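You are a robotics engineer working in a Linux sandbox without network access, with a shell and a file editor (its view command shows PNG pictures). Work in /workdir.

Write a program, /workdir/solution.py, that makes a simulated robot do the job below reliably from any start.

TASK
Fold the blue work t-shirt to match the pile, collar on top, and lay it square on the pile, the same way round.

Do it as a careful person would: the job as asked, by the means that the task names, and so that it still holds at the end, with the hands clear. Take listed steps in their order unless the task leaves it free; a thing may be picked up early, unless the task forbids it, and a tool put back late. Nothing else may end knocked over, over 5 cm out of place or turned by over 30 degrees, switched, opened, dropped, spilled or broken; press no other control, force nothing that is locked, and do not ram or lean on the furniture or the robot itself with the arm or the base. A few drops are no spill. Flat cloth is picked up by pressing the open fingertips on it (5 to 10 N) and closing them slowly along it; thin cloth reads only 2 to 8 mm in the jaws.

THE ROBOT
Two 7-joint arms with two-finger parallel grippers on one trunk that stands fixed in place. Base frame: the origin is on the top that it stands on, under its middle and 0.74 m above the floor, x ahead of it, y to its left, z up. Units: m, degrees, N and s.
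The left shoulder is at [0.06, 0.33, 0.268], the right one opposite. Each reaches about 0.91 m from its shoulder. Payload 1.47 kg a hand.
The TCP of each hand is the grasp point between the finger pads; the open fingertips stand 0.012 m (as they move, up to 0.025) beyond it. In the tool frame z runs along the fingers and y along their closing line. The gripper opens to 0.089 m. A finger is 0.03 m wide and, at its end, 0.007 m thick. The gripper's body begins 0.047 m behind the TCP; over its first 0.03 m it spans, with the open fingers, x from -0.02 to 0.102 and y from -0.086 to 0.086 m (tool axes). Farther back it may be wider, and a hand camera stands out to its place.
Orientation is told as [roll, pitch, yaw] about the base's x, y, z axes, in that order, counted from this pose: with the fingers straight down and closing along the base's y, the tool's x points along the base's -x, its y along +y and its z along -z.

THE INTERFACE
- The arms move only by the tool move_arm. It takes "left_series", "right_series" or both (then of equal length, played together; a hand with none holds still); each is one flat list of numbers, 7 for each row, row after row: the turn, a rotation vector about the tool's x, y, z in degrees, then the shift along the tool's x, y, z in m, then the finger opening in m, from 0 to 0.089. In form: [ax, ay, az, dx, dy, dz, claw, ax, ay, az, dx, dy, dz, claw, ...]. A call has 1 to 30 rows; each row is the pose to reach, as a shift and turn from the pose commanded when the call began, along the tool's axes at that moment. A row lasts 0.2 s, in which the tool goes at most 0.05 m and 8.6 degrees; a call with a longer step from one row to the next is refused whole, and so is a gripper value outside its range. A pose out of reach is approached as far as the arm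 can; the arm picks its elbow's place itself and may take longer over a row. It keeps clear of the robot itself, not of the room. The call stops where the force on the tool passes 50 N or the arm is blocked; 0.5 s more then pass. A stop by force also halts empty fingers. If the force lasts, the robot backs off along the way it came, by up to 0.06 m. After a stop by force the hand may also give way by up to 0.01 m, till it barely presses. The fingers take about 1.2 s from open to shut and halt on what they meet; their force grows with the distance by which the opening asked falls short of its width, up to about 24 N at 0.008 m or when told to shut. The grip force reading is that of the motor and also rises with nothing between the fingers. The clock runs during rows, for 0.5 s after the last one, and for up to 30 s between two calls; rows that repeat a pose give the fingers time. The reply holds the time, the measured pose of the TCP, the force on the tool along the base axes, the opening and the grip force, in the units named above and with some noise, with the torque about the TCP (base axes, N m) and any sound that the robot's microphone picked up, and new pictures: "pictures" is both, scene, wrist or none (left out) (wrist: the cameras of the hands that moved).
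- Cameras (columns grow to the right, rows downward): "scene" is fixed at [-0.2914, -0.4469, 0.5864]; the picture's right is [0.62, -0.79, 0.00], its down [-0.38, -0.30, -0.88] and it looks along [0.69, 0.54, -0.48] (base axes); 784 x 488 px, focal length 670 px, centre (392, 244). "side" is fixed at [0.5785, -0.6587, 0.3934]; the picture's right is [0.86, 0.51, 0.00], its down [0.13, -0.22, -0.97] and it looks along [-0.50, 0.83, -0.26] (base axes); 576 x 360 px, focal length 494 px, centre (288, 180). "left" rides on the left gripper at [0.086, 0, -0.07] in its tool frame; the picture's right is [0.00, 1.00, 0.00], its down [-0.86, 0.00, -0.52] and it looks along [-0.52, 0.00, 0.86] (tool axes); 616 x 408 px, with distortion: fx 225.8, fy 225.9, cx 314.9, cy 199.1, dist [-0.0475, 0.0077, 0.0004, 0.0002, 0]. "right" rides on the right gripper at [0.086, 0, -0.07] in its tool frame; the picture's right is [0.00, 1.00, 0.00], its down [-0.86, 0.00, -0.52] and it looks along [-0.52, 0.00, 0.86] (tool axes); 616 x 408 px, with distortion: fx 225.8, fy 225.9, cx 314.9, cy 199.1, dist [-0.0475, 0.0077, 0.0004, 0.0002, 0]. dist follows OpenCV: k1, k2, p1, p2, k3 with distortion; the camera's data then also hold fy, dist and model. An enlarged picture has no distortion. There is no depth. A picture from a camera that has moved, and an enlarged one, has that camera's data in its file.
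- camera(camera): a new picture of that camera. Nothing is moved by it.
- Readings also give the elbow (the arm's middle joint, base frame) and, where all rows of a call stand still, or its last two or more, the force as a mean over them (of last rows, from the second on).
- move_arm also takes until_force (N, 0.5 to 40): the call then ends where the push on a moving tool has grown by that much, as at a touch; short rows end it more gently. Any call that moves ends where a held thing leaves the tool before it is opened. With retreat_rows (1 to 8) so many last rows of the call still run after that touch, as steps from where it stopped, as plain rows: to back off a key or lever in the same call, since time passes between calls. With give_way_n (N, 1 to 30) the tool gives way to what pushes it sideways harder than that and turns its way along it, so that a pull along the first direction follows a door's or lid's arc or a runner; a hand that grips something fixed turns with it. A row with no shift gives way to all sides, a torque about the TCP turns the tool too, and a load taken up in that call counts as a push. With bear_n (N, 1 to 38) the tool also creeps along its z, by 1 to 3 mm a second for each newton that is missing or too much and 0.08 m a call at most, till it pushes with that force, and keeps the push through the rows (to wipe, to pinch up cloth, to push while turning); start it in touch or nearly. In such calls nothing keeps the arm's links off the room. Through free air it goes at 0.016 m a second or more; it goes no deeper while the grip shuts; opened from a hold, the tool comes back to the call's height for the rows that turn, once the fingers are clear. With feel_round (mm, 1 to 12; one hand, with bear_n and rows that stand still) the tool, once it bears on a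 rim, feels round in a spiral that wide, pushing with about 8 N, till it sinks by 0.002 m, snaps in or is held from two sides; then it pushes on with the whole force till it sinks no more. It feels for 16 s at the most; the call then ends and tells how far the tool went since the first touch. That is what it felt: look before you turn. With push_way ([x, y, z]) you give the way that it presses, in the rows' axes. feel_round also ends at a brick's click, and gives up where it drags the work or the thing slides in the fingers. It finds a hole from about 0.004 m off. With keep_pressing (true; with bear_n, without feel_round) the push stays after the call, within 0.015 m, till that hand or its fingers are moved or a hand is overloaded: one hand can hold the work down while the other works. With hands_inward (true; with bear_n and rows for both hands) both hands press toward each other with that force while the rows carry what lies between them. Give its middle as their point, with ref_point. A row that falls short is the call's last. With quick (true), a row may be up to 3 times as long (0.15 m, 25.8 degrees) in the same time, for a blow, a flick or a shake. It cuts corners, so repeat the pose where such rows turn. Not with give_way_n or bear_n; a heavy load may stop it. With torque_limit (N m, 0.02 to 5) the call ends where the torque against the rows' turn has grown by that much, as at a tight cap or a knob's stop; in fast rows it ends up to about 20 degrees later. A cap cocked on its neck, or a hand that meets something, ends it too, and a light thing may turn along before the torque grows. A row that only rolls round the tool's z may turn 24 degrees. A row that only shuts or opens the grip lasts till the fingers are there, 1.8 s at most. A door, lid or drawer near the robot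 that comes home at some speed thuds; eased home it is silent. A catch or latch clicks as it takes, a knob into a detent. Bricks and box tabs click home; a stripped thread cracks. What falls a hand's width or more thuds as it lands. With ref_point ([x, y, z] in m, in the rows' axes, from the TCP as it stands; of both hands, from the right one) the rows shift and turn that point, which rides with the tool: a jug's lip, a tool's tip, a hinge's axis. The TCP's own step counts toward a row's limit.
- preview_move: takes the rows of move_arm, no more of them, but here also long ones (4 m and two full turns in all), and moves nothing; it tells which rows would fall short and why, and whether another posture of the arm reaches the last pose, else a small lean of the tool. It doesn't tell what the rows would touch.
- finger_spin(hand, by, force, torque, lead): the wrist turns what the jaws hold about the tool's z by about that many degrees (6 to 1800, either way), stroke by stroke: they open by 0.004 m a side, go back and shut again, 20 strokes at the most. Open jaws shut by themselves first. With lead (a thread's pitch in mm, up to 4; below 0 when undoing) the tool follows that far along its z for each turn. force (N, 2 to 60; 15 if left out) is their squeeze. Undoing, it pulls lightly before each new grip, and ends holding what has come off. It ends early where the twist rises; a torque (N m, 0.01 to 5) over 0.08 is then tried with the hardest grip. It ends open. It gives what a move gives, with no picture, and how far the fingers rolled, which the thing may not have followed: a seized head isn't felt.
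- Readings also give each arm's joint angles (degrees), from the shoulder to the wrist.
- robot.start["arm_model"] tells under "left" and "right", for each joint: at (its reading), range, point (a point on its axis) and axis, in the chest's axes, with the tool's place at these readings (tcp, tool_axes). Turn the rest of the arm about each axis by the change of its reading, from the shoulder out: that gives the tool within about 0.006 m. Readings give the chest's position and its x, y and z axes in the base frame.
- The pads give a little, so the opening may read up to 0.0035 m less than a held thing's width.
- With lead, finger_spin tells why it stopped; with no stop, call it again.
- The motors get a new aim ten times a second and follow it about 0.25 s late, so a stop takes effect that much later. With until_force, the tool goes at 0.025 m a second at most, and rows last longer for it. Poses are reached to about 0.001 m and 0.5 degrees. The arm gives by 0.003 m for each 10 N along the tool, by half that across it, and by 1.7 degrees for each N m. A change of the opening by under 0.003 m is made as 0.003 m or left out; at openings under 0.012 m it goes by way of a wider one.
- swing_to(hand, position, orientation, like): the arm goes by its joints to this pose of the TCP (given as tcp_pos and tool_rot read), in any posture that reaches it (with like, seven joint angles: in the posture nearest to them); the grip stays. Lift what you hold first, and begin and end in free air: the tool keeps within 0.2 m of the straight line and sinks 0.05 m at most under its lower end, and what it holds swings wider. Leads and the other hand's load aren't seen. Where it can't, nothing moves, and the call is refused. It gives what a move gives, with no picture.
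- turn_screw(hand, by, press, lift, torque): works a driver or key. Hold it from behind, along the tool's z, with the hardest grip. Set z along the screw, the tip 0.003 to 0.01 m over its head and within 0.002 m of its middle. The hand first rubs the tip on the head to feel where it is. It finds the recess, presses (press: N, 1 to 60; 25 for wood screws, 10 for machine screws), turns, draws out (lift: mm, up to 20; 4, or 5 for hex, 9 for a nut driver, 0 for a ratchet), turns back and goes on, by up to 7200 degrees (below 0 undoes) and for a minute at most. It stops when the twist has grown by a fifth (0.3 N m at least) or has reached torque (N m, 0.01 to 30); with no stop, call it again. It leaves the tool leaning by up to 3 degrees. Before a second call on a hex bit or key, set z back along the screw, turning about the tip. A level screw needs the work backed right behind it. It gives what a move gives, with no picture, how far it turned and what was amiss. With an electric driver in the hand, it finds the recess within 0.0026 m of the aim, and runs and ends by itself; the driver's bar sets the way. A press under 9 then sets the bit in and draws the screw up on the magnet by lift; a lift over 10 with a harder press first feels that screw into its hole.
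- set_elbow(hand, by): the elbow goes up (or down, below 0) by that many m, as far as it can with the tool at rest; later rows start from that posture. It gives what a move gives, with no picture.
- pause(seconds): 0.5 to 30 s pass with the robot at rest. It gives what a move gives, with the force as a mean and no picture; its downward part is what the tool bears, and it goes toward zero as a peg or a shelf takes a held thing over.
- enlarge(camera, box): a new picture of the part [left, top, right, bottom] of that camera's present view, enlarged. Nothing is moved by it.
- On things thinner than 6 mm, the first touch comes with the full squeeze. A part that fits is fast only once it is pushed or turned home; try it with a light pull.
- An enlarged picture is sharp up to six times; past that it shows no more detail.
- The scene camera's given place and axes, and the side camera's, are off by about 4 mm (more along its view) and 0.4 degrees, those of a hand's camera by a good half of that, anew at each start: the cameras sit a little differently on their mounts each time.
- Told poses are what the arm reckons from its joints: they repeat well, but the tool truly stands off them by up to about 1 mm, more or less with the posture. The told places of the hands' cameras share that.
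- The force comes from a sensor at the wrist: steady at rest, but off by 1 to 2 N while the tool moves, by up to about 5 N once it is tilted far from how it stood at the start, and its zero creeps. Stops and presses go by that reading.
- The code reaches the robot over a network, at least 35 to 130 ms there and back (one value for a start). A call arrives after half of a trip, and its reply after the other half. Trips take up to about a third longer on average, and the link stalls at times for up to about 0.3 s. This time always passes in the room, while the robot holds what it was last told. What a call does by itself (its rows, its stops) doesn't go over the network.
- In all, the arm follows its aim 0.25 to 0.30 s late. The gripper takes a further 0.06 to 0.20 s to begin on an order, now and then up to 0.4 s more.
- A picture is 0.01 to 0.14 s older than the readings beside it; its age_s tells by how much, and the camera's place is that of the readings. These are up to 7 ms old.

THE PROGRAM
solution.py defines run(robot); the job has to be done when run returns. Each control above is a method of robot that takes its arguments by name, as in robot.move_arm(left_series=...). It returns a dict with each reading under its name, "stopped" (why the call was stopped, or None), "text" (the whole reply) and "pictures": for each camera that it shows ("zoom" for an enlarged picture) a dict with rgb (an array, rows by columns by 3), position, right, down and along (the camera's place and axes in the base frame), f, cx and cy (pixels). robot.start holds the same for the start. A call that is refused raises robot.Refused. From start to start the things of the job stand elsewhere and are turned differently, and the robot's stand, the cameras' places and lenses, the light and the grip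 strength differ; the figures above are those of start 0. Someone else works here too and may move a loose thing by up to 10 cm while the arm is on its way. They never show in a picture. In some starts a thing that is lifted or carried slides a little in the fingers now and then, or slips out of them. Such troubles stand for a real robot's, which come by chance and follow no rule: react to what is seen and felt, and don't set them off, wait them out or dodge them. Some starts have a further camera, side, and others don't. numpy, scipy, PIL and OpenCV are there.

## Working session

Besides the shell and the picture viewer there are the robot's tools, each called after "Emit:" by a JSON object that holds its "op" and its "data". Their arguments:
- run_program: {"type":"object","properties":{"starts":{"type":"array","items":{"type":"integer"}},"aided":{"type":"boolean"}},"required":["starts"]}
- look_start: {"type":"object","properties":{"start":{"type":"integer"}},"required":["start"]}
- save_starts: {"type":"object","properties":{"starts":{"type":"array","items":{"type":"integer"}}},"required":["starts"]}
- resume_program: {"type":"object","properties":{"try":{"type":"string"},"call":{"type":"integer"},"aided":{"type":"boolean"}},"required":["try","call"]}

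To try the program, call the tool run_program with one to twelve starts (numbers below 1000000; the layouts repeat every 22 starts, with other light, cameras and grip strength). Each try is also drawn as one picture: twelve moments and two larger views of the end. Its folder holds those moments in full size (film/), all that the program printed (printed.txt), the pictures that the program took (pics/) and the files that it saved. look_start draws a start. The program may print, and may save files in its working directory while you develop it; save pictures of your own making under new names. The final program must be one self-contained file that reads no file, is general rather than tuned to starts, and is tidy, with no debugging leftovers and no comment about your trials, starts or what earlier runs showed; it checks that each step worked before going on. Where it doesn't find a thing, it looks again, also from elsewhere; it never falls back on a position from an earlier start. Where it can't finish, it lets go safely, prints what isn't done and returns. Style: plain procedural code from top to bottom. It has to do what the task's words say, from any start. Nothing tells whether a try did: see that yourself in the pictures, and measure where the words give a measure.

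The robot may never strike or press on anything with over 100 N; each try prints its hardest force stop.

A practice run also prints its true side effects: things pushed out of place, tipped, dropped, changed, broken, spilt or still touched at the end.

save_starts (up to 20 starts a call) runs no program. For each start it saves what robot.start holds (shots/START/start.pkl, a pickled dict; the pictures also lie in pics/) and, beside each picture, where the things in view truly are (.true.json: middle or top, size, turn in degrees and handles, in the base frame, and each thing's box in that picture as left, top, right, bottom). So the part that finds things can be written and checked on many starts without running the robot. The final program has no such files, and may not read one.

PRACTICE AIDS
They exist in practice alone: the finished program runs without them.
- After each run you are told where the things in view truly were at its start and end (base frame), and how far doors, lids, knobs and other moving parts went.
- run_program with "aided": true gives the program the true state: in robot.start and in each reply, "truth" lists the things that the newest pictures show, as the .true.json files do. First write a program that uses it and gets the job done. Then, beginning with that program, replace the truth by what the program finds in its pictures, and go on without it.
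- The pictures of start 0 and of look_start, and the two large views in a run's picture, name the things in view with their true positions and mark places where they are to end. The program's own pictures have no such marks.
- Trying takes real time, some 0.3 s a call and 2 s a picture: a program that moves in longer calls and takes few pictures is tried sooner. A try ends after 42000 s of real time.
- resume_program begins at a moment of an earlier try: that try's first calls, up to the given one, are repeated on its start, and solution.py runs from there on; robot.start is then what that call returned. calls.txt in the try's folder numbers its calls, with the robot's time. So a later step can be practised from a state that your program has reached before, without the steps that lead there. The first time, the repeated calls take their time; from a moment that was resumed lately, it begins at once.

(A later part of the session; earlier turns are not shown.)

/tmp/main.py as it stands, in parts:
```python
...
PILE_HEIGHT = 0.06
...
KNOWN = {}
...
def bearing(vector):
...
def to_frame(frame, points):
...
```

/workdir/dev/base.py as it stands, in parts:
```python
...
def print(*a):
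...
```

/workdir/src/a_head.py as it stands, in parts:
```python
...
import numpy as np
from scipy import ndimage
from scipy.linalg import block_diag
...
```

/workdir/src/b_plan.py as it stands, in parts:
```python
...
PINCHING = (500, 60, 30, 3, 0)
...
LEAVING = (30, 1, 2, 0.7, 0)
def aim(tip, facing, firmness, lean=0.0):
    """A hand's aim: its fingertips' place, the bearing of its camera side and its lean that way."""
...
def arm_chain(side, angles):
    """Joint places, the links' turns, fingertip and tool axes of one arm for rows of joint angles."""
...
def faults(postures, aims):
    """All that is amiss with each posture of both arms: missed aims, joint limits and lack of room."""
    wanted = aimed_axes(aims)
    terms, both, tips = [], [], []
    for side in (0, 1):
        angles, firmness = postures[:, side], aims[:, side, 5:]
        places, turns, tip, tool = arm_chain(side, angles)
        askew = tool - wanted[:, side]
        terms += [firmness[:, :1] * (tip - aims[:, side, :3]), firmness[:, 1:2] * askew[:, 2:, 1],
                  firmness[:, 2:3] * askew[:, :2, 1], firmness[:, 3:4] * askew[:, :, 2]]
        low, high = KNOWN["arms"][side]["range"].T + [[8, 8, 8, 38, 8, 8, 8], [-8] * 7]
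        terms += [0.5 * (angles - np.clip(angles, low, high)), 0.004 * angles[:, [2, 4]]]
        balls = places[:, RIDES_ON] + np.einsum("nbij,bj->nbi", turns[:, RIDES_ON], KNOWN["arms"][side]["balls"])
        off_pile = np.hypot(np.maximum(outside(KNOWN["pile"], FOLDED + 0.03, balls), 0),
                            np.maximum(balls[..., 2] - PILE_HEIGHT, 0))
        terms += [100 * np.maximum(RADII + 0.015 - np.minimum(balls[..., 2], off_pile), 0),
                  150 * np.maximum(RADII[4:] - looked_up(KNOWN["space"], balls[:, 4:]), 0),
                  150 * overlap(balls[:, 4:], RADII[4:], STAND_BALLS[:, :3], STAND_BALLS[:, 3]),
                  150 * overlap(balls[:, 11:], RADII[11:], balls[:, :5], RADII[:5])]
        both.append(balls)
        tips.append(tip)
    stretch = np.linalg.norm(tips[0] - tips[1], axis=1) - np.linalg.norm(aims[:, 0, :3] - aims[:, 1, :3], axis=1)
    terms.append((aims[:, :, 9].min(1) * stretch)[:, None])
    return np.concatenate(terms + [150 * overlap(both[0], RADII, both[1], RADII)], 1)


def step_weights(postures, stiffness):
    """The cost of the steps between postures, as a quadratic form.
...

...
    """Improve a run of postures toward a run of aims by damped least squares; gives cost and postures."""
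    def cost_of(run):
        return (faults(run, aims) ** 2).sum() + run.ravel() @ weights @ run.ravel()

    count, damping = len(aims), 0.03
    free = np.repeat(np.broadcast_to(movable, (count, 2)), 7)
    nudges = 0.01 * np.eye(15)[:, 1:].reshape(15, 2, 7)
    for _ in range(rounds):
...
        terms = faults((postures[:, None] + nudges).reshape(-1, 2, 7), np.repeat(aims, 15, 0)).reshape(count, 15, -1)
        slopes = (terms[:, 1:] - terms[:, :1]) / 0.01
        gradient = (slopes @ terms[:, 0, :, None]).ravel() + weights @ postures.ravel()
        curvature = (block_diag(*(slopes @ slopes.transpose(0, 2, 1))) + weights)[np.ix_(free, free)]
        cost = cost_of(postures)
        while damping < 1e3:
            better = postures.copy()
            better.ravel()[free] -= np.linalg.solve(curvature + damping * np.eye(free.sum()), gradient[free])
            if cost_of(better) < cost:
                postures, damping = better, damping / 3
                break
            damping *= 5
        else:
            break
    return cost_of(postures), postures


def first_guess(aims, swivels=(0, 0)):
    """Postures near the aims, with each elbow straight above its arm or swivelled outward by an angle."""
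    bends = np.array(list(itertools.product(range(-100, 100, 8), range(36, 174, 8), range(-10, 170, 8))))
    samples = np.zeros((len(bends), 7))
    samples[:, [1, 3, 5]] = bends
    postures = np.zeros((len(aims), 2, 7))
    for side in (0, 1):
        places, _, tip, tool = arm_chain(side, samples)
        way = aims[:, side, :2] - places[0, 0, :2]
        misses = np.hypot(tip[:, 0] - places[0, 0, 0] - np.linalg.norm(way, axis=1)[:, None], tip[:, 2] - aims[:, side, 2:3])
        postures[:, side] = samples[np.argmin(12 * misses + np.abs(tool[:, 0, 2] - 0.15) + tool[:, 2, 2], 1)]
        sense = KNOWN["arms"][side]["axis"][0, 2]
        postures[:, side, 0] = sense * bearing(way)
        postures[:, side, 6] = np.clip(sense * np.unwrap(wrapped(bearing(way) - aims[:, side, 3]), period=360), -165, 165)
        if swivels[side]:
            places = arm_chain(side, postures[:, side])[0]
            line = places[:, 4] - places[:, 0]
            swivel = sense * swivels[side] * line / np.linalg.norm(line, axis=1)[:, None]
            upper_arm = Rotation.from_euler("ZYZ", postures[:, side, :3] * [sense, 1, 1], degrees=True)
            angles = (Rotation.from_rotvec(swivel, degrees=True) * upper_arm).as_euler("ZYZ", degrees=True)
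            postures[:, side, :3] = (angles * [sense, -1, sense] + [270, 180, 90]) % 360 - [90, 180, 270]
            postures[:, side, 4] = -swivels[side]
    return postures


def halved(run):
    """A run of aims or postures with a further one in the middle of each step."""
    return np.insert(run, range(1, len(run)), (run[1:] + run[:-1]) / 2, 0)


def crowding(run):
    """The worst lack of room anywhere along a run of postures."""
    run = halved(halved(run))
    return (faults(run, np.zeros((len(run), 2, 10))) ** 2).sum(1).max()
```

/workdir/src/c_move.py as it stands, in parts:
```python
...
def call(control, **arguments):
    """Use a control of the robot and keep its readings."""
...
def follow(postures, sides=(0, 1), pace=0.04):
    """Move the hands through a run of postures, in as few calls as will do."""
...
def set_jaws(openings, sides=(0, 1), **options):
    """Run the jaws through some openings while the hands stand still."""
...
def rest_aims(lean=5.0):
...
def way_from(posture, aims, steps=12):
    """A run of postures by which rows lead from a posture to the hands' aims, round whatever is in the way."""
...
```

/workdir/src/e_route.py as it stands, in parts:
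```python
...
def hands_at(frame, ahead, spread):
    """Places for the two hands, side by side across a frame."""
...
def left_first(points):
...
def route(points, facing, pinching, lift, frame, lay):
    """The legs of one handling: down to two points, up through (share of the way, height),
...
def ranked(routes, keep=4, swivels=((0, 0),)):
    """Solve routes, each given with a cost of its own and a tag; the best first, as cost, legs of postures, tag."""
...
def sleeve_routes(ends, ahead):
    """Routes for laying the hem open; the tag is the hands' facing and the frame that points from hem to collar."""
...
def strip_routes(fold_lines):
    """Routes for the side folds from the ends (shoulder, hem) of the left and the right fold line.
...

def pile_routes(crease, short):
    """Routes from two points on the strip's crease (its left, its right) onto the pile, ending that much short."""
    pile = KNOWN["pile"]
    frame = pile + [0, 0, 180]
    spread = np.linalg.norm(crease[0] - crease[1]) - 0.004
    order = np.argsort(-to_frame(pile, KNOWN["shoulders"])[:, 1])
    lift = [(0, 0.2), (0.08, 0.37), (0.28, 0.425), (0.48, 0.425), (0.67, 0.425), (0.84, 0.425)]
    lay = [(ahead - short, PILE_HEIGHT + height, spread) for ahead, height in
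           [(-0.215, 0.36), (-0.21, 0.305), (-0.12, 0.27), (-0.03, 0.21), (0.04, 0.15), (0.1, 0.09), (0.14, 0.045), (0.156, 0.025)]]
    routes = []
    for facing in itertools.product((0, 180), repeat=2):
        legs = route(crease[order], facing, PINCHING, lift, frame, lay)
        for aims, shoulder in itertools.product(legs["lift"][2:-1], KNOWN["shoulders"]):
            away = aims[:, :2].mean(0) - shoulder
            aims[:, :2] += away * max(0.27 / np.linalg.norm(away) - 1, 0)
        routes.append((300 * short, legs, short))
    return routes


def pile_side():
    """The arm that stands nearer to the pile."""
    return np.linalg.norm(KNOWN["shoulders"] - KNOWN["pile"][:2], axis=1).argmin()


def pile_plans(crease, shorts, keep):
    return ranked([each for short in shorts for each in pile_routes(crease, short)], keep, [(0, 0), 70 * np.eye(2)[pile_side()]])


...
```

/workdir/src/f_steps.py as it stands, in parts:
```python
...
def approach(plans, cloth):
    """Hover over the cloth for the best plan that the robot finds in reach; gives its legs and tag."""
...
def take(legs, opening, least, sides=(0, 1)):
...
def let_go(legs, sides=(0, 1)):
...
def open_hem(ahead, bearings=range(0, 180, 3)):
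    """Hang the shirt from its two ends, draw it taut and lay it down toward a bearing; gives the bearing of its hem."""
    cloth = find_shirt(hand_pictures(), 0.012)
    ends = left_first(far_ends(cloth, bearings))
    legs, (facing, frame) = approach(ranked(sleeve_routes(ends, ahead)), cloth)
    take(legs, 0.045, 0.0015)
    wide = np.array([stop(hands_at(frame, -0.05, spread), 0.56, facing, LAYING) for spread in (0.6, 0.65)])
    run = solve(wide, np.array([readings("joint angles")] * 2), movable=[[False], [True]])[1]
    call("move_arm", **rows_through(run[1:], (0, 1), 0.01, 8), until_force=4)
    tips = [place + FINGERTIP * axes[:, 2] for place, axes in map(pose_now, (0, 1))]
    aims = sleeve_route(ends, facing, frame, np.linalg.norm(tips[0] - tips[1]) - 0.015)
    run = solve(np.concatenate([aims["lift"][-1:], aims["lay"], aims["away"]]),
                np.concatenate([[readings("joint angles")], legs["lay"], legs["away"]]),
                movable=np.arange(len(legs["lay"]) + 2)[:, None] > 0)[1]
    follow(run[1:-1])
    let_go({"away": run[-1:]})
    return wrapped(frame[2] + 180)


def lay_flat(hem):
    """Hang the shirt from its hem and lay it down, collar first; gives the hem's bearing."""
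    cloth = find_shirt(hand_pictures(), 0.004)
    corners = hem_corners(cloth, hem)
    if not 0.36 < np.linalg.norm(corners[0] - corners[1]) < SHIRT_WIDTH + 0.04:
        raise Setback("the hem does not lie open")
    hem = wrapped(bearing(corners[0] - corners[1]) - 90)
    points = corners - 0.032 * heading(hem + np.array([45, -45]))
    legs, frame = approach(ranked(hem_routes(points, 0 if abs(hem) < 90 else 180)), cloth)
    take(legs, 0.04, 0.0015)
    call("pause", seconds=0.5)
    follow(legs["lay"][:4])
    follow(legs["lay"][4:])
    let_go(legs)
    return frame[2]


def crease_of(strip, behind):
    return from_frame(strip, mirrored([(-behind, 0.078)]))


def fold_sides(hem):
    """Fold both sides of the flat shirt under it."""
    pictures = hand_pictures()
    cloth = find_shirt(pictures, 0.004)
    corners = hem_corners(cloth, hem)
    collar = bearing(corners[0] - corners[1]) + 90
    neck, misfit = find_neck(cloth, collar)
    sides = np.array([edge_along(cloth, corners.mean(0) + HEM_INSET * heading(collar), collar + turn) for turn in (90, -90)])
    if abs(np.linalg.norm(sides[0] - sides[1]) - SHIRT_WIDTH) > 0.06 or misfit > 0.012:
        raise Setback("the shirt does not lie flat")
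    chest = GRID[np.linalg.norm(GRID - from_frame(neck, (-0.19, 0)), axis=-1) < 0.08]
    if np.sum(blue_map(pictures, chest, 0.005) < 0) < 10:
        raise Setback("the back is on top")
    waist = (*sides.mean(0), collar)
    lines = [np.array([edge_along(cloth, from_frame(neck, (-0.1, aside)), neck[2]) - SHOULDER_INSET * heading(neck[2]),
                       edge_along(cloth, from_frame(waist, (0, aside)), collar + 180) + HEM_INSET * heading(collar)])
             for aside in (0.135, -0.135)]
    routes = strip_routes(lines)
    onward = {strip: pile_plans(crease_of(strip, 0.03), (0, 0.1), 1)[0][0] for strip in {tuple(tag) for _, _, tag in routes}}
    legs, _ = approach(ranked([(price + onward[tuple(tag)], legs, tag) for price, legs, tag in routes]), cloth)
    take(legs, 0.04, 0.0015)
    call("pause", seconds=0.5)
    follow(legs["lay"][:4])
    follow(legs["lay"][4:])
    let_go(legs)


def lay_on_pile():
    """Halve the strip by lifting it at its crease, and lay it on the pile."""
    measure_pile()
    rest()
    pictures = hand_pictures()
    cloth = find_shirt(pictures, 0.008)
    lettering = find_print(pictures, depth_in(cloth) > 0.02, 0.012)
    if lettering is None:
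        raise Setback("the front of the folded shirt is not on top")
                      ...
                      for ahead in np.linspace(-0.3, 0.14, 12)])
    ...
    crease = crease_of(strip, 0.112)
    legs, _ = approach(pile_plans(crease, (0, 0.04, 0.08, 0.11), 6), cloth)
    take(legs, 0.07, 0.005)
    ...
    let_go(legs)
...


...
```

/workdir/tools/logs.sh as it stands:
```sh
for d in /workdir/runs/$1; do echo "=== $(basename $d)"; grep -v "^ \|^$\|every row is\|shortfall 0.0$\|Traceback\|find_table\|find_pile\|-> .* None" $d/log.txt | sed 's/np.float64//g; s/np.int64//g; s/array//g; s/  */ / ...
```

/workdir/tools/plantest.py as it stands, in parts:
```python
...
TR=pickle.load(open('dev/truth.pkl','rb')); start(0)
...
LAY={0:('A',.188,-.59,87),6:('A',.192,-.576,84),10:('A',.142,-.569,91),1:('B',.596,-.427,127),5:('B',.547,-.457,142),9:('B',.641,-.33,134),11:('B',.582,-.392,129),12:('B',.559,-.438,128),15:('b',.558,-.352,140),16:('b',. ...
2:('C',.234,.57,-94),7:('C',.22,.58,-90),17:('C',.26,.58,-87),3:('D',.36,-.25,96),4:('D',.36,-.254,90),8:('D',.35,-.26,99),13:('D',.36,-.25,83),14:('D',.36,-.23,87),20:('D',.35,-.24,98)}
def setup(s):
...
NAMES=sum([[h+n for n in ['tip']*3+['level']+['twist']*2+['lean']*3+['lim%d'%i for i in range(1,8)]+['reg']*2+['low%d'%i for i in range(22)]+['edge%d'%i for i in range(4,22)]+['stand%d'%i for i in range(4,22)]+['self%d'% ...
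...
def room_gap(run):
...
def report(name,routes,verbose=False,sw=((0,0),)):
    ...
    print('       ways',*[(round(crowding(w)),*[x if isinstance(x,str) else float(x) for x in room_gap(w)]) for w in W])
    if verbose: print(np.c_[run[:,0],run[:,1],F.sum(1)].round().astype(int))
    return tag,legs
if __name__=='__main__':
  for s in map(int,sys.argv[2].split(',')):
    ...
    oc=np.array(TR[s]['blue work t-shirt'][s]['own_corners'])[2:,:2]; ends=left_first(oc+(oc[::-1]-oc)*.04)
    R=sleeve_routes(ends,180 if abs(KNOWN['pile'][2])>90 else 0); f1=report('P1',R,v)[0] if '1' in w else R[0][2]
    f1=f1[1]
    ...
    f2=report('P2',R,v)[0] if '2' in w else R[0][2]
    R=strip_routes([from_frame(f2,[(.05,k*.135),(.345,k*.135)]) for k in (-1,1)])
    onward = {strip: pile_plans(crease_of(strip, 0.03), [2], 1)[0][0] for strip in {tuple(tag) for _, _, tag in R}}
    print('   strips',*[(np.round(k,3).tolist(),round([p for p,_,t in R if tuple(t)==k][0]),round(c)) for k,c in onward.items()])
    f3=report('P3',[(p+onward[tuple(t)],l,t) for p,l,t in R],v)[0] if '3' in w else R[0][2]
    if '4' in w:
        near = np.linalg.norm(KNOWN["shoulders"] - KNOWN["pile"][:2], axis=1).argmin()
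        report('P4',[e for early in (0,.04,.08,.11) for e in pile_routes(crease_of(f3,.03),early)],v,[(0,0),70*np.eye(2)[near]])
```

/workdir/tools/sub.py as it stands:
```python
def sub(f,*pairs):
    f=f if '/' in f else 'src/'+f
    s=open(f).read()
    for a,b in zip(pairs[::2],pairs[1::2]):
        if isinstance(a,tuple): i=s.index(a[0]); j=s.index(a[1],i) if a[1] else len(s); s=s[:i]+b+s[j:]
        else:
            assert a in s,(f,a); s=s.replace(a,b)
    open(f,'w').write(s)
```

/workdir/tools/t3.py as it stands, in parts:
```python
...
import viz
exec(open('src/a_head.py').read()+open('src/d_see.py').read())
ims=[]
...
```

```bash
cd /workdir && python3 - <<'E'
exec(open('tools/sub.py').read())
sub('tools/plantest.py','[2], 1)','(0,.1), 1)',"if '3' in w else R[0][2]\n    if '4'","if '3' in w else min(R,key=lambda r:r[0]+onward[tuple(r[2])])[2]\n    if '4'",
"    if verbose:","""    if verbose:
        for w in W: G=faults(w,np.zeros((len(w),2,10)))**2; print(np.c_[w[:,0],w[:,1],G.sum(1)].round().astype(int),[NAMES[j] for j in np.argsort(-G.max(0))[:4]])
    if verbose:""")
E
(timeout 570 python3 tools/plantest.py 1v 1 > /tmp/a.txt 2>&1; timeout 570 python3 tools/plantest.py 4 0,10,3,15 >> /tmp/a.txt 2>&1 &  timeout 570 python3 tools/plantest.py 4 2,7,17,5,8 > /tmp/b.txt 2>&1; wait); cat /tmp/a.txt /tmp/b.txt | sed 's/array//g; s/  */ /g; s/\b0\././g' | cut -c1-250
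```

```text
1 ('B', .596, -.427, 127)
 P1 n=9 2.5s [98, 100, 103, 103] price 9 ((-90, -90), ([ .442, .05 , 220. ])) fac [-90. -90.] lean [13, -3] err .001 room .34 .183 body -.046 arms .14 Llevel@8:4 Llean@1:3 Ltwist@8:3 Llean@1:2
 ways (358, .437, .183, 'body', -.063, 'arms', .102) (15, .39, .23, 'body', .042, 'arms', .129)
[[ 97 -19 28 149 1 77 167 19 -6 7 137 -1 46 -32 0]
 [ 95 -18 29 151 -8 78 162 18 -7 7 133 -1 51 -28 0]
 [ 81 -12 15 143 -11 81 152 17 -8 7 128 -1 57 -24 0]
 [ 77 -10 10 136 -10 85 138 17 -9 6 123 -1 62 -20 0]
 [ 73 -10 6 128 -8 88 124 16 -10 6 118 -1 68 -16 0]
 [ 70 -9 1 121 -6 92 110 15 -11 6 113 -1 73 -12 0]
 [ 66 -9 -3 115 -4 95 96 15 -11 6 109 -1 79 -8 0]
 [ 63 -9 -7 109 -3 97 83 14 -12 6 104 0 85 -4 0]
 [ 59 -9 -11 103 -3 100 71 13 -13 6 99 0 90 -1 0]
 [ 56 -9 -15 96 -4 104 59 12 -14 5 94 0 96 3 0]
 [ 53 -9 -19 90 -3 107 46 11 -15 5 89 0 101 7 0]
 [ 50 -9 -24 82 -3 111 32 11 -16 5 85 0 107 11 0]
 [ 49 -15 -23 75 -8 116 23 10 -17 5 80 0 112 15 15]] ['Ledge6', 'Lstand12', 'Lreg', 'Ledge5']
[[ 88 -23 6 144 -14 80 138 10 -13 0 134 -5 66 -27 0]
 [ 83 -18 5 138 -22 87 139 10 -13 1 129 -4 70 -24 0]
 [ 79 -14 2 131 -25 94 134 10 -13 1 125 -4 74 -20 0]
 [ 76 -11 -1 125 -25 99 125 10 -14 2 120 -3 78 -17 0]
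 [ 72 -9 -5 119 -23 104 115 9 -14 2 116 -3 81 -13 0]
 [ 69 -7 -9 113 -20 107 104 9 -15 2 111 -2 85 -10 0]
 [ 66 -6 -13 107 -16 109 91 9 -15 3 107 -2 89 -6 0]
 [ 62 -5 -17 101 -12 111 78 9 -15 3 102 -1 93 -3 0]
 [ 59 -5 -21 96 -9 112 65 8 -16 4 98 -1 97 0 0]
 [ 56 -5 -25 90 -5 113 51 8 -16 5 93 0 101 4 0]
 [ 53 -5 -28 85 -2 114 39 8 -16 5 89 0 105 7 0]
 [ 52 -7 -30 80 -2 115 28 8 -17 6 84 0 108 11 0]
 [ 53 -15 -25 74 -9 117 24 8 -17 6 80 1 112 14 15]] ['Ledge6', 'Lreg', 'Lreg', 'Rreg']
[[ 97 -19 28 149 1 77 167 19 -6 7 137 -1 46 -32 0]
 [ 97 -20 26 160 4 58 163 18 5 7 138 -2 39 -31 1]
 [ 96 -16 26 169 9 39 167 19 13 6 137 -6 33 -29 1]
 [ 95 -19 29 150 -4 83 167 18 2 6 127 -1 53 -31 1]
 [ 86 -23 13 135 -8 117 141 16 -3 4 111 2 65 -32 1]
 [ 83 -25 1 119 -23 138 113 15 -2 2 93 7 69 -32 1]
 [ 77 -18 -19 88 -30 147 83 13 3 1 78 12 67 -31 1]
 [ 76 -16 -27 68 -34 143 68 12 7 0 69 17 64 -30 2]
 [ 84 -25 -1 114 -33 136 106 11 -3 -1 89 8 78 -31 4]
 [ 90 -23 12 127 -22 117 134 9 -11 -2 109 0 81 -33 1]
 [ 90 -23 8 139 -11 94 138 8 -9 -2 124 -5 72 -32 1]
 [ 87 -13 5 153 -16 62 141 10 2 0 135 -6 57 -26 0]
 [ 88 -23 6 144 -14 80 138 10 -13 0 134 -5 66 -27 0]]
 strips ([.274, -.058, -75.0], 12, 15) ([.322, -.028, -55.0], 8, 15) ([.346, .014, 125.0], 12, 26) ([.352, .032, 145.0], 19, 21)
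0 ('A', .188, -.59, 87)
 strips ([.28, .104, 70.0], 9, 250) ([.346, .092, 90.0], 5, 278) ([.328, -.1, -85.0], 5, 31) ([.286, .056, -105.0], 10, 31)
 P4 n=16 8.0s [17, 31, 56, 89] price 0 0 fac [-180. -180.] lean [0, -5] err .000 room .016 .161 body .037 arms .018 Llean@16:5 Rreg@16:1
 ways (15, .255, .17, 'body', .134, 'arms', -.006) (1, .029, .177, 'body', .081, 'arms', .099)
10 ('A', .142, -.569, 91)
 strips ([.28, .104, 70.0], 9, 343) ([.346, -.082, -90.0], 6, 214) ([.346, .092, 90.0], 5, 1386) ([.28, -.076, -70.0], 11, 89)
 P4 n=16 7.6s [89, 175, 213, 260] price 0 0 fac [-180. -180.] lean [7, -1] err .001 room .022 .168 body .048 arms -.026 Llevel@10:4 Llean@9:3 Rlevel@9:3 Ltwist@7:3 Ltwist@7:2
 ways (6, .271, .175, 'body', .104, 'arms', .014) (1, .046, .173, 'body', .119, 'arms', .077)
3 ('D', .36, -.25, 96)
 strips ([.298, .332, 100.0], 2, 52) ([.298, .314, -100.0], 1, 38) ([.298, .314, 80.0], 1, 130) ([.298, .332, -80.0], 2, 210)
 P4 n=16 7.7s [38, 48, 53, 63] price 0 0 fac [ . -180.] lean [13, -1] err .002 room .045 .052 body .022 arms .009 Rlevel@2:14 Llim4@2:6 Rtip@2:2 cross14@2:2
 ways (0, .036, .055, 'body', .025, 'arms', .018) (0, .046, .163, 'body', .162, 'arms', .072)
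15 ('b', .558, -.352, 140)
 strips ([.274, -.22, 75.0], 34, 43) ([.274, -.22, -105.0], 34, 8) ([.232, -.316, -85.0], 27, 16) ([.226, -.256, 95.0], 29, 66)
 P4 n=16 8.1s [8, 8, 8, 22] price 0 0 fac [-180. -180.] lean [-1, -6] err .000 room .074 .234 body .089 arms .017 Llean@9:1 Llean@9:1
 ways (1, .357, .273, 'body', .101, 'arms', .012) (0, .092, .294, 'body', .151, 'arms', .018)
2 ('C', .234, .57, -94)
 strips ([.352, .062, 65.0], 4, 98) ([.334, -.082, -75.0], 4, 87) ([.418, .062, 85.0], 2, 98) ([.418, .038, -95.0], 2, 93)
 P4 n=16 9.6s [53, 62, 86, 87] price 12 .04 fac [. .] lean [-7, -6] err .001 room .018 .221 body .039 arms .002 Rlean@9:4 Rlevel@16:3 Rlean@9:2 Rtwist@9:1
 ways (0, .322, .115, 'body', .144, 'arms', .015) (1, .039, .126, 'body', .072, 'arms', .018)
7 ('C', .22, .58, -90)
 strips ([.418, .08, 85.0], 2, 83) ([.418, .056, -95.0], 2, 89) ([.352, .08, 65.0], 3, 81) ([.334, -.082, -75.0], 4, 140)
 P4 n=16 7.5s [76, 81, 87, 146] price 0 0 fac [-180. .] lean [2, 32] err .003 room .081 .115 body .029 arms -.021 Rlevel@16:11 Rtwist@16:8 Rlean@9:6 Rtwist@16:6 Rlean@2:5
 ways (0, .305, .116, 'body', .054, 'arms', .018) (0, .108, .126, 'body', .064, 'arms', .018)
17 ('C', .26, .58, -87)
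 strips ([.334, -.082, -75.0], 4, 111) ([.418, .086, 85.0], 2, 119) ([.418, .062, -95.0], 2, 108) ([.352, .086, 65.0], 3, 117)
 P4 n=16 8.9s [108, 122, 143, 187] price 0 0 fac [. .] lean [-5, 0] err .028 room .025 .266 body .042 arms -.002 Rtip@9:24 Rtip@9:19 Ltip@9:18 Rtwist@9:8 Rlevel@16:6
 ways (5, .346, .045, 'body', .173, 'arms', .013) (0, .04, .124, 'body', .067, 'arms', .018)
5 ('B', .547, -.457, 142)
 strips ([.292, -.004, 130.0], 21, 237) ([.262, -.058, -75.0], 17, 194) ([.25, -.046, 105.0], 23, 240) ([.334, .014, -55.0], 15, 193)
 P4 n=16 9.4s [192, 193, 196, 200] price 0 0 fac [ . -180.] lean [-2, -7] err .040 room .046 .229 body .078 arms .007 Ltip@9:99 Rtip@9:20 Rtip@9:17 Ltwist@9:9 Llim4@9:7
 ways (5, .44, .227, 'body', .117, 'arms', .015) (0, .095, .232, 'body', .142, 'arms', .064)
8 ('D', .35, -.26, 99)
 strips ([.298, .332, 100.0], 2, 93) ([.298, .314, -100.0], 1, 49) ([.298, .314, 80.0], 1, 97) ([.298, .332, -80.0], 2, 208)
 P4 n=16 9.2s [40, 49, 55, 64] price 0 0 fac [ . -180.] lean [13, -1] err .002 room .031 .051 body .022 arms .009 Rlevel@2:14 Llim4@2:6 Rtip@2:2 cross14@2:2
 ways (0, .036, .055, 'body', .025, 'arms', .018) (0, .045, .162, 'body', .164, 'arms', .074)
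```

```bash
cd /workdir && cat > /tmp/t.py <<'E'
import sys; sys.argv=['','','']
exec(open('/workdir/tools/plantest.py').read().split("if __name__")[0])
setup(1)
R=[19,-6,7,137,-1,46,-32]
for a,b in (([95,-18,29,151,-8,78,162],[81,-12,15,143,-11,81,152]),([76,-16,-27,68,-34,143,68],[84,-25,-1,114,-33,136,106])):
    w=np.linspace([a,R],[b,R],5)
    G=faults(w,np.zeros((5,2,10)))**2; print(G.sum(1),[NAMES[j] for j in np.argsort(-G.max(0))[:4]]); print(arm_chain(0,w[:,0])[2])
print(KNOWN['arms'][0]['at'],KNOWN['arms'][0]['axis'],KNOWN['arms'][0]['range'])
s=1;oc=np.array(TR[s]['blue work t-shirt'][s]['own_corners'])[2:,:2]; ends=left_first(oc+(oc[::-1]-oc)*.04); print(ends)
c,legs,tag=ranked(sleeve_routes(ends,180))[0]
for w in (np.concatenate(list(legs.values())),way_from(legs['hover'][0],rest_aims())):
    print(w[:,0].round()[:3]); w=halved(halved(w)); G=faults(w,np.zeros((len(w),2,10)))**2; print(G.sum(1).round(),[NAMES[j] for j in np.argsort(-G.max(0))[:4]])
E
python3 /tmp/t.py
```

```text
[  0.281 112.639 354.823 146.616   0.006] ['Lstand14', 'Lstand15', 'Lstand16', 'Lstand13']
[[0.009 0.144 0.116]
 [0.026 0.131 0.121]
 [0.045 0.119 0.126]
 [0.068 0.11  0.13 ]
 [0.094 0.103 0.134]]
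[0.124 0.101 0.083 0.082 0.282] ['Ledge5', 'Ledge6', 'Lreg', 'Lreg']
[[0.301 0.297 0.561]
 [0.285 0.264 0.531]
 [0.261 0.239 0.499]
 [0.234 0.224 0.466]
 [0.208 0.221 0.432]]
[  48.68  -16.08  -10.61  118.89   -3.04   76.93 -140.86] [[ 0.     0.    -1.   ]
 [ 0.751  0.66   0.   ]
 [ 0.183 -0.208 -0.961]
 [ 0.621  0.782 -0.051]
 [-0.755  0.615  0.226]
 [ 0.631  0.775  0.001]
 [-0.001 -0.     1.   ]] [[-175.  175.]
 [-116.  118.]
 [-175.  175.]
 [  -3.  181.]
 [-175.  175.]
 [ -95.  178.]
 [-175.  175.]]
[[-0.035  0.144]
 [ 0.44  -0.154]]
[[ 97. -19.  28. 149.   1.  77. 167.]
 [ 97. -20.  26. 160.   4.  58. 163.]
 [ 96. -16.  26. 169.   9.  39. 167.]]
[  0.   0.   0.   0.   0.   0.   0.   0.   0.   0.   0.   0.   0.  66. 197.  75.   0.   0.   0.   0.   0.   0.   0.   0.   0.   0.   0.   0.   0.   0.   0.   0.   0.   0.   0.   0.   0.   0.   0.
   0.   0.   0.   0.   0.   0.   0.   0.   0.   0.] ['Lstand14', 'Lstand15', 'Lstand12', 'Lstand13']
[[ 97. -19.  28. 149.   1.  77. 167.]
 [ 95. -18.  29. 151.  -8.  78. 162.]
 [ 81. -12.  15. 143. -11.  81. 152.]]
[  0.   0.   0.   0.   0. 105. 358. 155.   0.   0.   0.   0.   0.   0.   0.   0.   0.   0.   0.   0.   0.   0.   0.   0.   0.   0.   0.   0.   0.   0.   0.   0.   0.   0.   0.   0.   0.   0.   0.
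   0.   0.   0.   0.   0.   0.   1.   4.   9.  15.] ['Lstand14', 'Lstand15', 'Lstand16', 'Ledge6']
```

```bash
cd /workdir && python3 - <<'E'
exec(open('tools/sub.py').read())
sub('b_plan.py','''        askew = tool - wanted[:, side]
''','''        tip += (firmness[:, 4:] > 0) * np.c_[-0.018 * tool[:, :2, 2], 0.011 * tool[:, 2, 0] ** 2]
        askew = tool - wanted[:, side]
''','''        postures[:, side] = samples[np.argmin(''','''        misses += np.maximum(0.15 - np.hypot(places[:, 4, 0] - places[0, 0, 0], np.maximum(places[:, 4, 2] - 0.3, 0)), 0)
        postures[:, side] = samples[np.argmin(''','''missed aims, joint limits and lack of room."""''','''missed aims, joint limits and lack of room.

    Held cloth hangs from a place a little behind the tips of leaning fingers, at their upper edge.
    """''')
sub('e_route.py',('def pile_routes(','def pile_side'),'''def pile_routes(crease, early):
    """Routes from two points on the strip's crease (its left, its right) onto the pile.

    The hand that comes from afar lets go that many stops before the end.
    """
    pile, far = KNOWN["pile"], 1 - pile_side()
    frame = pile + [0, 0, 180]
    spread = np.linalg.norm(crease[0] - crease[1]) - 0.004
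    order = np.argsort(-to_frame(pile, KNOWN["shoulders"])[:, 1])
    first = min((ahead for ahead in np.arange(-0.215, -0.15, 0.005) if
                 np.linalg.norm(hands_at(frame, ahead, spread)[far] - KNOWN["shoulders"][far]) < 0.885), default=-0.15)
    lift = [(0, 0.2), (0.08, 0.37), (0.28, 0.425), (0.48, 0.425), (0.67, 0.425), (0.84, 0.425)]
    lay = [(ahead, PILE_HEIGHT + height, spread) for ahead, height in
           [(first, 0.355), (first + 0.025, 0.315), (-0.11, 0.27), (-0.03, 0.21), (0.04, 0.15),
            (0.08, 0.1), (0.11, 0.06), (0.135, 0.04), (0.156, 0.025)]]
    routes = []
    for facing in itertools.product((0, 180), repeat=2):
        legs = route(crease[order], facing, PINCHING, lift, frame, lay)
        for aims, shoulder in itertools.product(legs["lift"][2:-1], KNOWN["shoulders"]):
            away = aims[:, :2].mean(0) - shoulder
            aims[:, :2] += away * max(0.27 / np.linalg.norm(away) - 1, 0)
        if early:
            waiting = legs["lay"][-early - 1][far]
            for aims in legs["lay"][-early:] + legs["away"]:
                aims[far] = aim(waiting[:3] + [0, 0, 0.07], waiting[3], LEAVING)
        routes.append((8 * early, legs, early))
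    return routes


''','''def pile_plans(crease, shorts, keep):
    return ranked([each for short in shorts for each in pile_routes(crease, short)]''','''def pile_plans(crease, earlies, keep):
    return ranked([each for early in earlies for each in pile_routes(crease, early)]''')
E
cat > /tmp/t.py <<'E'
import sys
exec(open('/workdir/tools/plantest.py').read().split("if __name__")[0])
ST=dict(A=(.328,-.1,-85),C=(.418,.056,-95),B=(.322,-.028,-55),b=(.316,.02,-55),D=(.298,.314,-100))
for s in map(int,sys.argv[1].split(',')):
    setup(s); k=LAY[s][0]
    for e in ((0,1,2,3) if k=='C' else (0,)):
        c,legs,_=pile_plans(crease_of(ST[k],.03),[e],3)[0]; far=1-pile_side(); print(s,k,'early',e,round(c),room_gap(np.concatenate(list(legs.values()))))
        if e==0:
            run=np.concatenate([legs['lift'][-1:],legs['lay']]); o=[]
            for i in (far,1-far):
                _,_,tip,tool=arm_chain(i,run[:,i]); f=KNOWN['pile']+[0,0,180]; z=to_frame(f*[0,0,1],tool[:,:,2]); y=to_frame(f*[0,0,1],tool[:,:,1])
                o+=[to_frame(f,tip)*1000,tip[:,2:]*1000,np.degrees(np.arcsin(z)),((bearing(y)+90)%180-90)[:,None],run[:,i,3:4]]
            print(np.hstack(o).round().astype(int)[[0,1,2,4,5,6,7,8] if k=='C' else [0,1,2,5,8]])
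E
(python3 /tmp/t.py 7,5,0,21 > /tmp/a.txt & python3 /tmp/t.py 17,10,3 > /tmp/b.txt; python3 tools/plantest.py 1 1,11,12 >> /tmp/b.txt; wait); cat /tmp/a.txt /tmp/b.txt | sed 's/np.float64//g; s/array//g' | cut -c1-200
```

```text
7 C early 0 95 ((0.032), (0.263), 'body', (0.025), 'arms', (-0.009))
[[-151   59  405   -6  -72   -5   35 -149  -81  414    2  -18    0   99]
 [-125   60  366   -1  -64   -1   35 -125  -77  375    1   -5    0  100]
 [-110   61  322   -1  -57   -1   35 -111  -75  330   -2    3   -1  106]
 [  41   65  206    3  -36    1   35   44  -76  210   14    1    1  132]
 [  86   66  157   22  -35    5   35   83  -81  159   10  -20    2  158]
 [ 119   66  117   36  -36   14   35  113  -80  119    9  -15    1  159]
 [ 145   66   96   41  -36   20   35  137  -79  100    8  -10    1  159]
 [ 166   66   82   44  -35   24   35  159  -78   85    9   -9    0  158]]
7 C early 1 96 ((0.041), (0.264), 'body', (0.035), 'arms', (-0.005))
7 C early 2 58 ((0.019), (0.255), 'body', (0.045), 'arms', (0.006))
7 C early 3 42 ((0.038), (0.255), 'body', (0.073), 'arms', (0.014))
5 B early 0 59 ((0.053), (0.231), 'body', (0.099), 'arms', (0.014))
[[-140   74  400  -17  -72  -17   32 -151  -63  415   -8   -2    0   62]
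 [-125   62  363  -14  -74  -13   34 -127  -73  375   -5   -1    0   70]
 [-112   60  320   -9  -70   -8   35 -110  -82  329    0  -21    0  108]
 [  80   67  157   -1  -30    0   37   80  -78  160    0   -6    0   93]
 [ 156   69   83    0  -23    0   39  156  -78   85    1   -6    0   87]]
0 A early 0 26 ((0.016), (0.16), 'body', (0.032), 'arms', (0.018))
[[-215   62  408    1  -51    1   35 -219  -71  414  -13   17    2   80]
 [-190   63  369    0  -46    0   35 -194  -71  374  -14   15    2   91]
 [-110   64  325    0  -43    0   35 -111  -72  330   -4   12    0  103]
 [  80   63  154    1  -46    0   35   80  -74  160   -1    6    0  123]
 [ 155   66   79   10  -60    5   34  156  -69   85    0    6    0  121]]
21 B early 0 20 ((0.046), (0.244), 'body', (0.1), 'arms', (0.015))
[[-216   61  407   -6  -60   -2   35 -222  -79  415  -24  -10   -1   89]
 [-191   61  368   -2  -54   -1   35 -195  -78  375  -18   -8   -1   94]
 [-110   63  325    0  -45    0   35 -111  -78  330   -2   -8    0  101]
 [  80   67  157    0  -32    0   35   80  -75  160    0    3    0   83]
 [ 156   66   82    1  -33    0   35  156  -76   85    1    0    0   73]]
17 C early 0 63 ((0.024), (0.256), 'body', (0.035), 'arms', (0.0))
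[[-145   68  401  -12  -77  -12   33 -150  -70  415   -2   -9    0   88]
 [-126   59  364   -6  -79   -6   35 -125  -78  375    0   -8    0   98]
 [-111   59  320   -3  -69   -3   35 -110  -79  330    0   -9    0  110]
 [  40   65  206    1  -39    1   35   41  -78  210    3   -8    0  141]
 [  83   66  157   10  -35    2   35   79  -79  160   -3  -10    0  154]
 [ 116   66  117   23  -36    6   35  107  -77  120  -10   -4   -1  156]
 [ 141   67   97   20  -33    5   35  135  -70   99    2   19   -1  137]
 [ 163   67   82   25  -32    6   35  157  -70   84    3   20    0  138]]
17 C early 1 52 ((0.026), (0.256), 'body', (0.051), 'arms', (0.006))
17 C early 2 50 ((0.033), (0.258), 'body', (0.065), 'arms', (0.013))
17 C early 3 55 ((0.033), (0.26), 'body', (0.087), 'arms', (0.016))
10 A early 0 47 ((0.019), (0.162), 'body', (0.036), 'arms', (0.015))
[[-221   63  410  -23  -45   -8   35 -222  -73  415  -24    8   -1  102]
 [-195   64  370  -18  -42   -6   35 -196  -72  375  -20   14    0  104]
 [-111   65  326   -2  -39   -1   35 -112  -69  329   -6   22    0  105]
 [  80   67  157    1  -32    0   35   80  -73  160   -1    9    0  135]
 [ 156   65   81    2  -36    0   35  156  -75   85    1    2    0  139]]
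3 D early 0 38 ((0.046), (0.052), 'body', (0.022), 'arms', (0.008))
[[-215   69  413    0  -25    0   99 -217  -78  415   -7   -6   -1  121]
 [-190   69  373   -1  -22    0  103 -192  -78  375   -8   -6   -1  129]
 [-110   69  329   -1  -22    0  107 -110  -76  330   -1   -2    0  136]
 [  80   73  160    0  -10    0   94   80  -76  160    0    0    0  137]
 [ 156   74   85    0   -6    0   79  156  -76   85    0    0    0  127]]
1 ('B', 0.596, -0.427, 127)
  P1 n=9 2.4s [45, 48, 93, 96] price 9 ((0, -90), ([  0.442,   0.05 , 220.   ])) fac [  0. -90.] lean [14, -3] err 0.019 room 0.338 0.234 body -0.014 arms 0.157 Llean@8:4 Llean@1:2 Llean@8:1 Ltwist@3:
       ways (83, 0.434, 0.228, 'body', -0.017, 'arms', 0.129) (16, 0.39, 0.23, 'body', 0.085, 'arms', 0.174)Traceback (most recent call last):
  File "/workdir/tools/plantest.py", line 44, in <module>
    onward = {strip: pile_plans(crease_of(strip, 0.03), (0,.1), 1)[0][0] for strip in {tuple(tag) for _, _, tag in R}}
                     ~~~~~~~~~~^^^^^^^^^^^^^^^^^^^^^^^^^^^^^^^^^^^
  File "<string>", line 721, in pile_plans
  File "<string>", line 708, in pile_routes
TypeError: list indices must be integers or slices, not float
```

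```bash
cd /workdir && python3 - <<'E'
exec(open('tools/sub.py').read())
sub('b_plan.py',('def solve(','        cost = cost_of(postures)'),'''def halved(run):
    """A run of aims or postures with a further one in the middle of each step."""
    return np.insert(run, range(1, len(run)), (run[1:] + run[:-1]) / 2, 0)


def solve(aims, postures, rounds=25, movable=True, stiffness=4e-4):
    """Improve a run of postures toward a run of aims by damped least squares; gives cost and postures.

    Halfway between two postures only the room counts.
    """
    def cost_of(run):
        return (faults(halved(run), aims) ** 2).sum() + run.ravel() @ weights @ run.ravel()

    count, damping = len(aims), 0.03
    aims = np.insert(aims, range(1, count), 0, 0)
    halving = sparse.kron(halved(np.eye(count)), sparse.eye(14), "csr")
    free = np.repeat(np.broadcast_to(movable, (count, 2)), 7)
    nudges = 0.01 * np.eye(15)[:, 1:].reshape(15, 2, 7)
    for _ in range(rounds):
        weights = step_weights(postures, stiffness)
        nudged = (halved(postures)[:, None] + nudges).reshape(-1, 2, 7)
        terms = faults(nudged, np.repeat(aims, 15, 0)).reshape(len(aims), 15, -1)
        slopes = (terms[:, 1:] - terms[:, :1]) / 0.01
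        gradient = halving.T @ (slopes @ terms[:, 0, :, None]).ravel() + weights @ postures.ravel()
        curvature = halving.T @ block_diag(*(slopes @ slopes.transpose(0, 2, 1))) @ halving + weights
        curvature = curvature[np.ix_(free, free)]
''')
s=open('src/b_plan.py').read(); i=s.rindex('def halved'); j=s.index('def crowding'); open('src/b_plan.py','w').write(s[:i]+s[j:])
sub('a_head.py','from scipy import ndimage','from scipy import ndimage, sparse')
sub('e_route.py','< 0.885)','< 0.9)')
sub('f_steps.py','(-behind, 0.078)','(-behind, 0.088)','(0, 0.1), 1)','[2], 1)','ranked(sleeve_routes(ends, ahead))','ranked(sleeve_routes(ends, ahead), 4, [(0, 0), (30, 30), (-30, -30)])',
("    legs, _ = approach(pile_plans(","    let_go(legs)\n    return np"),'''    legs, early = approach(pile_plans(crease, (0, 2, 3), 5), cloth)
    take(legs, 0.07, 0.005)
    call("pause", seconds=1.5)
    follow(legs["lay"][:3], pace=0.025)
    follow(legs["lay"][3:len(legs["lay"]) - early], pace=0.02)
    if early:
        set_jaws([0.035], [1 - pile_side()])
        follow(legs["lay"][-early:][:1], [1 - pile_side()])
        follow(legs["lay"][-early:], pace=0.02)
''')
sub('tools/plantest.py','(0,.1), 1)','[2], 1)','(0,.04,.08,.11)','(0,2,3)',"report('P1',R,v)","report('P1',R,v,[(0, 0), (30, 30), (-30, -30)])","    R=strip_routes(","    if not set(w)&set('34'): continue\n    R=strip_routes(")
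E
bash tools/build.sh
(python3 /tmp/t.py 7,5 > /tmp/a.txt; python3 tools/plantest.py 1 18,19,21 >> /tmp/a.txt & python3 tools/plantest.py 1 1,11,12,16,5 > /tmp/b.txt; wait); cat /tmp/a.txt /tmp/b.txt | sed 's/np.float64//g; s/array//g; s/\b0\././g' | cut -c1-220
```

```text
950 /tmp/main.py
7 C early 0 100 ((.019), (.257), 'body', (.024), 'arms', (.012))
[[-200   71  403   -7  -81   -7   34 -200  -92  413    1  -28    0   99]
 [-175   69  365   -2  -72   -2   35 -175  -89  375    1  -12    0   97]
 [-110   71  323    0  -55    0   35 -110  -84  330    0    8    0   99]
 [  42   76  206    6  -34    1   35   46  -81  209   20   17   -1  117]
 [  86   77  157   21  -32    5   35   83  -92  159    9  -21    2  158]
 [ 118   77  117   35  -32   11   35  112  -90  119    7  -16    1  159]
 [ 145   77   97   42  -33   17   35  137  -89   99    6  -12    1  158]
 [ 166   77   82   44  -32   21   35  158  -89   85    8  -11    0  158]]
7 C early 1 113 ((.017), (.262), 'body', (.034), 'arms', (.014))
7 C early 2 44 ((.034), (.253), 'body', (.047), 'arms', (.013))
7 C early 3 43 ((.031), (.253), 'body', (.069), 'arms', (.014))
5 B early 0 32 ((.04), (.23), 'body', (.088), 'arms', (.015))
[[-145   77  401  -15  -74  -15   34 -151  -80  415   -6   -4    0   62]
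 [-126   69  364   -8  -78   -8   36 -125  -86  375   -1   -2    0   68]
 [-111   69  320   -5  -69   -4   35 -110  -86  330   -1   -1    0   76]
 [  80   78  158    0  -28    0   37   80  -87  160    0   -2    0   86]
 [ 156   80   84    0  -20    0   37  156  -87   85    0   -5    0   82]]
18 ('B', .578, -.427, 131)
  P1 n=9 7.3s [31, 38, 38, 51] price 10 ((0, -90), ([  .436,   .056, 220.   ])) fac [  . -90.] lean [12, -1] err .015 room .341 .237 body .02 arms .25 Rreg@2:1
       ways (29, .417, .229, 'body', -.008, 'arms', .104) (17, .379, .228, 'body', .009, 'arms', .059)
19 ('B', .563, -.407, 139)
  P1 n=9 6.7s [27, 49, 49, 49] price 13 ((180, -90), ([  .43 ,   .044, 215.   ])) fac [-180.  -90.] lean [-21, -3] err .012 room .345 .226 body .017 arms .216 Llean@2:2 Llean@1:2
       ways (0, .393, .228, 'body', .057, 'arms', .225) (0, .405, .226, 'body', .094, 'arms', .216)
21 ('B', .54, -.445, 123)
  P1 n=9 6.9s [35, 39, 46, 47] price 10 ((180, -90), ([  .436,   .062, 220.   ])) fac [-180.  -90.] lean [-16, -1] err .018 room .329 .24 body .018 arms .194 Llean@1:4 Llean@1:3 Rreg@2:2 Llean@8:1
       ways (17, .365, .229, 'body', .045, 'arms', .111) (17, .384, .229, 'body', .089, 'arms', .098)
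1 ('B', .596, -.427, 127)
  P1 n=9 7.3s [34, 39, 46, 46] price 9 ((0, -90), ([  .442,   .05 , 220.   ])) fac [  . -90.] lean [15, -3] err .019 room .338 .233 body .011 arms .168 Llean@8:4 Llean@1:2 Llean@5:2
       ways (15, .431, .229, 'body', .016, 'arms', .15) (15, .388, .231, 'body', .085, 'arms', .167)
11 ('B', .582, -.392, 129)
  P1 n=9 5.9s [28, 31, 31, 40] price 13 ((180, -90), ([  .43 ,   .068, 220.   ])) fac [-180.  -90.] lean [-28, -3] err .013 room .364 .23 body .015 arms .205 Llean@2:3 Llean@1:2
       ways (0, .414, .226, 'body', .034, 'arms', .239) (0, .407, .229, 'body', .091, 'arms', .222)
12 ('B', .559, -.438, 128)
  P1 n=9 6.9s [45, 48, 56, 57] price 10 ((-90, -90), ([  .436,   .032, 215.   ])) fac [-90. -90.] lean [14, 0] err .019 room .334 .235 body .003 arms .259 Ltwist@3:4 Ltwist@3:3 Llean@1:3 Llean@8:2 Llevel@7:2
       ways (17, .386, .229, 'body', .015, 'arms', .139) (17, .378, .207, 'body', .009, 'arms', .097)
16 ('b', .528, -.394, 124)
  P1 n=9 7.1s [38, 38, 44, 47] price 24 ((0, -90), ([  .4  ,   .092, 225.   ])) fac [  . -90.] lean [21, -14] err .014 room .339 .19 body .017 arms .228 Llean@2:3 Rlean@2:1
       ways (4, .377, .19, 'body', .054, 'arms', .2) (4, .361, .298, 'body', .032, 'arms', .168)
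5 ('B', .547, -.457, 142)
  P1 n=9 6.8s [23, 32, 32, 43] price 8 ((180, -90), ([  .436,   .014, 210.   ])) fac [-180.  -90.] lean [-12, -2] err .013 room .327 .214 body .015 arms .178 Llean@1:2 Llean@1:2
       ways (7, .397, .23, 'body', .038, 'arms', .15) (10, .398, .214, 'body', .097, 'arms', .202)
```

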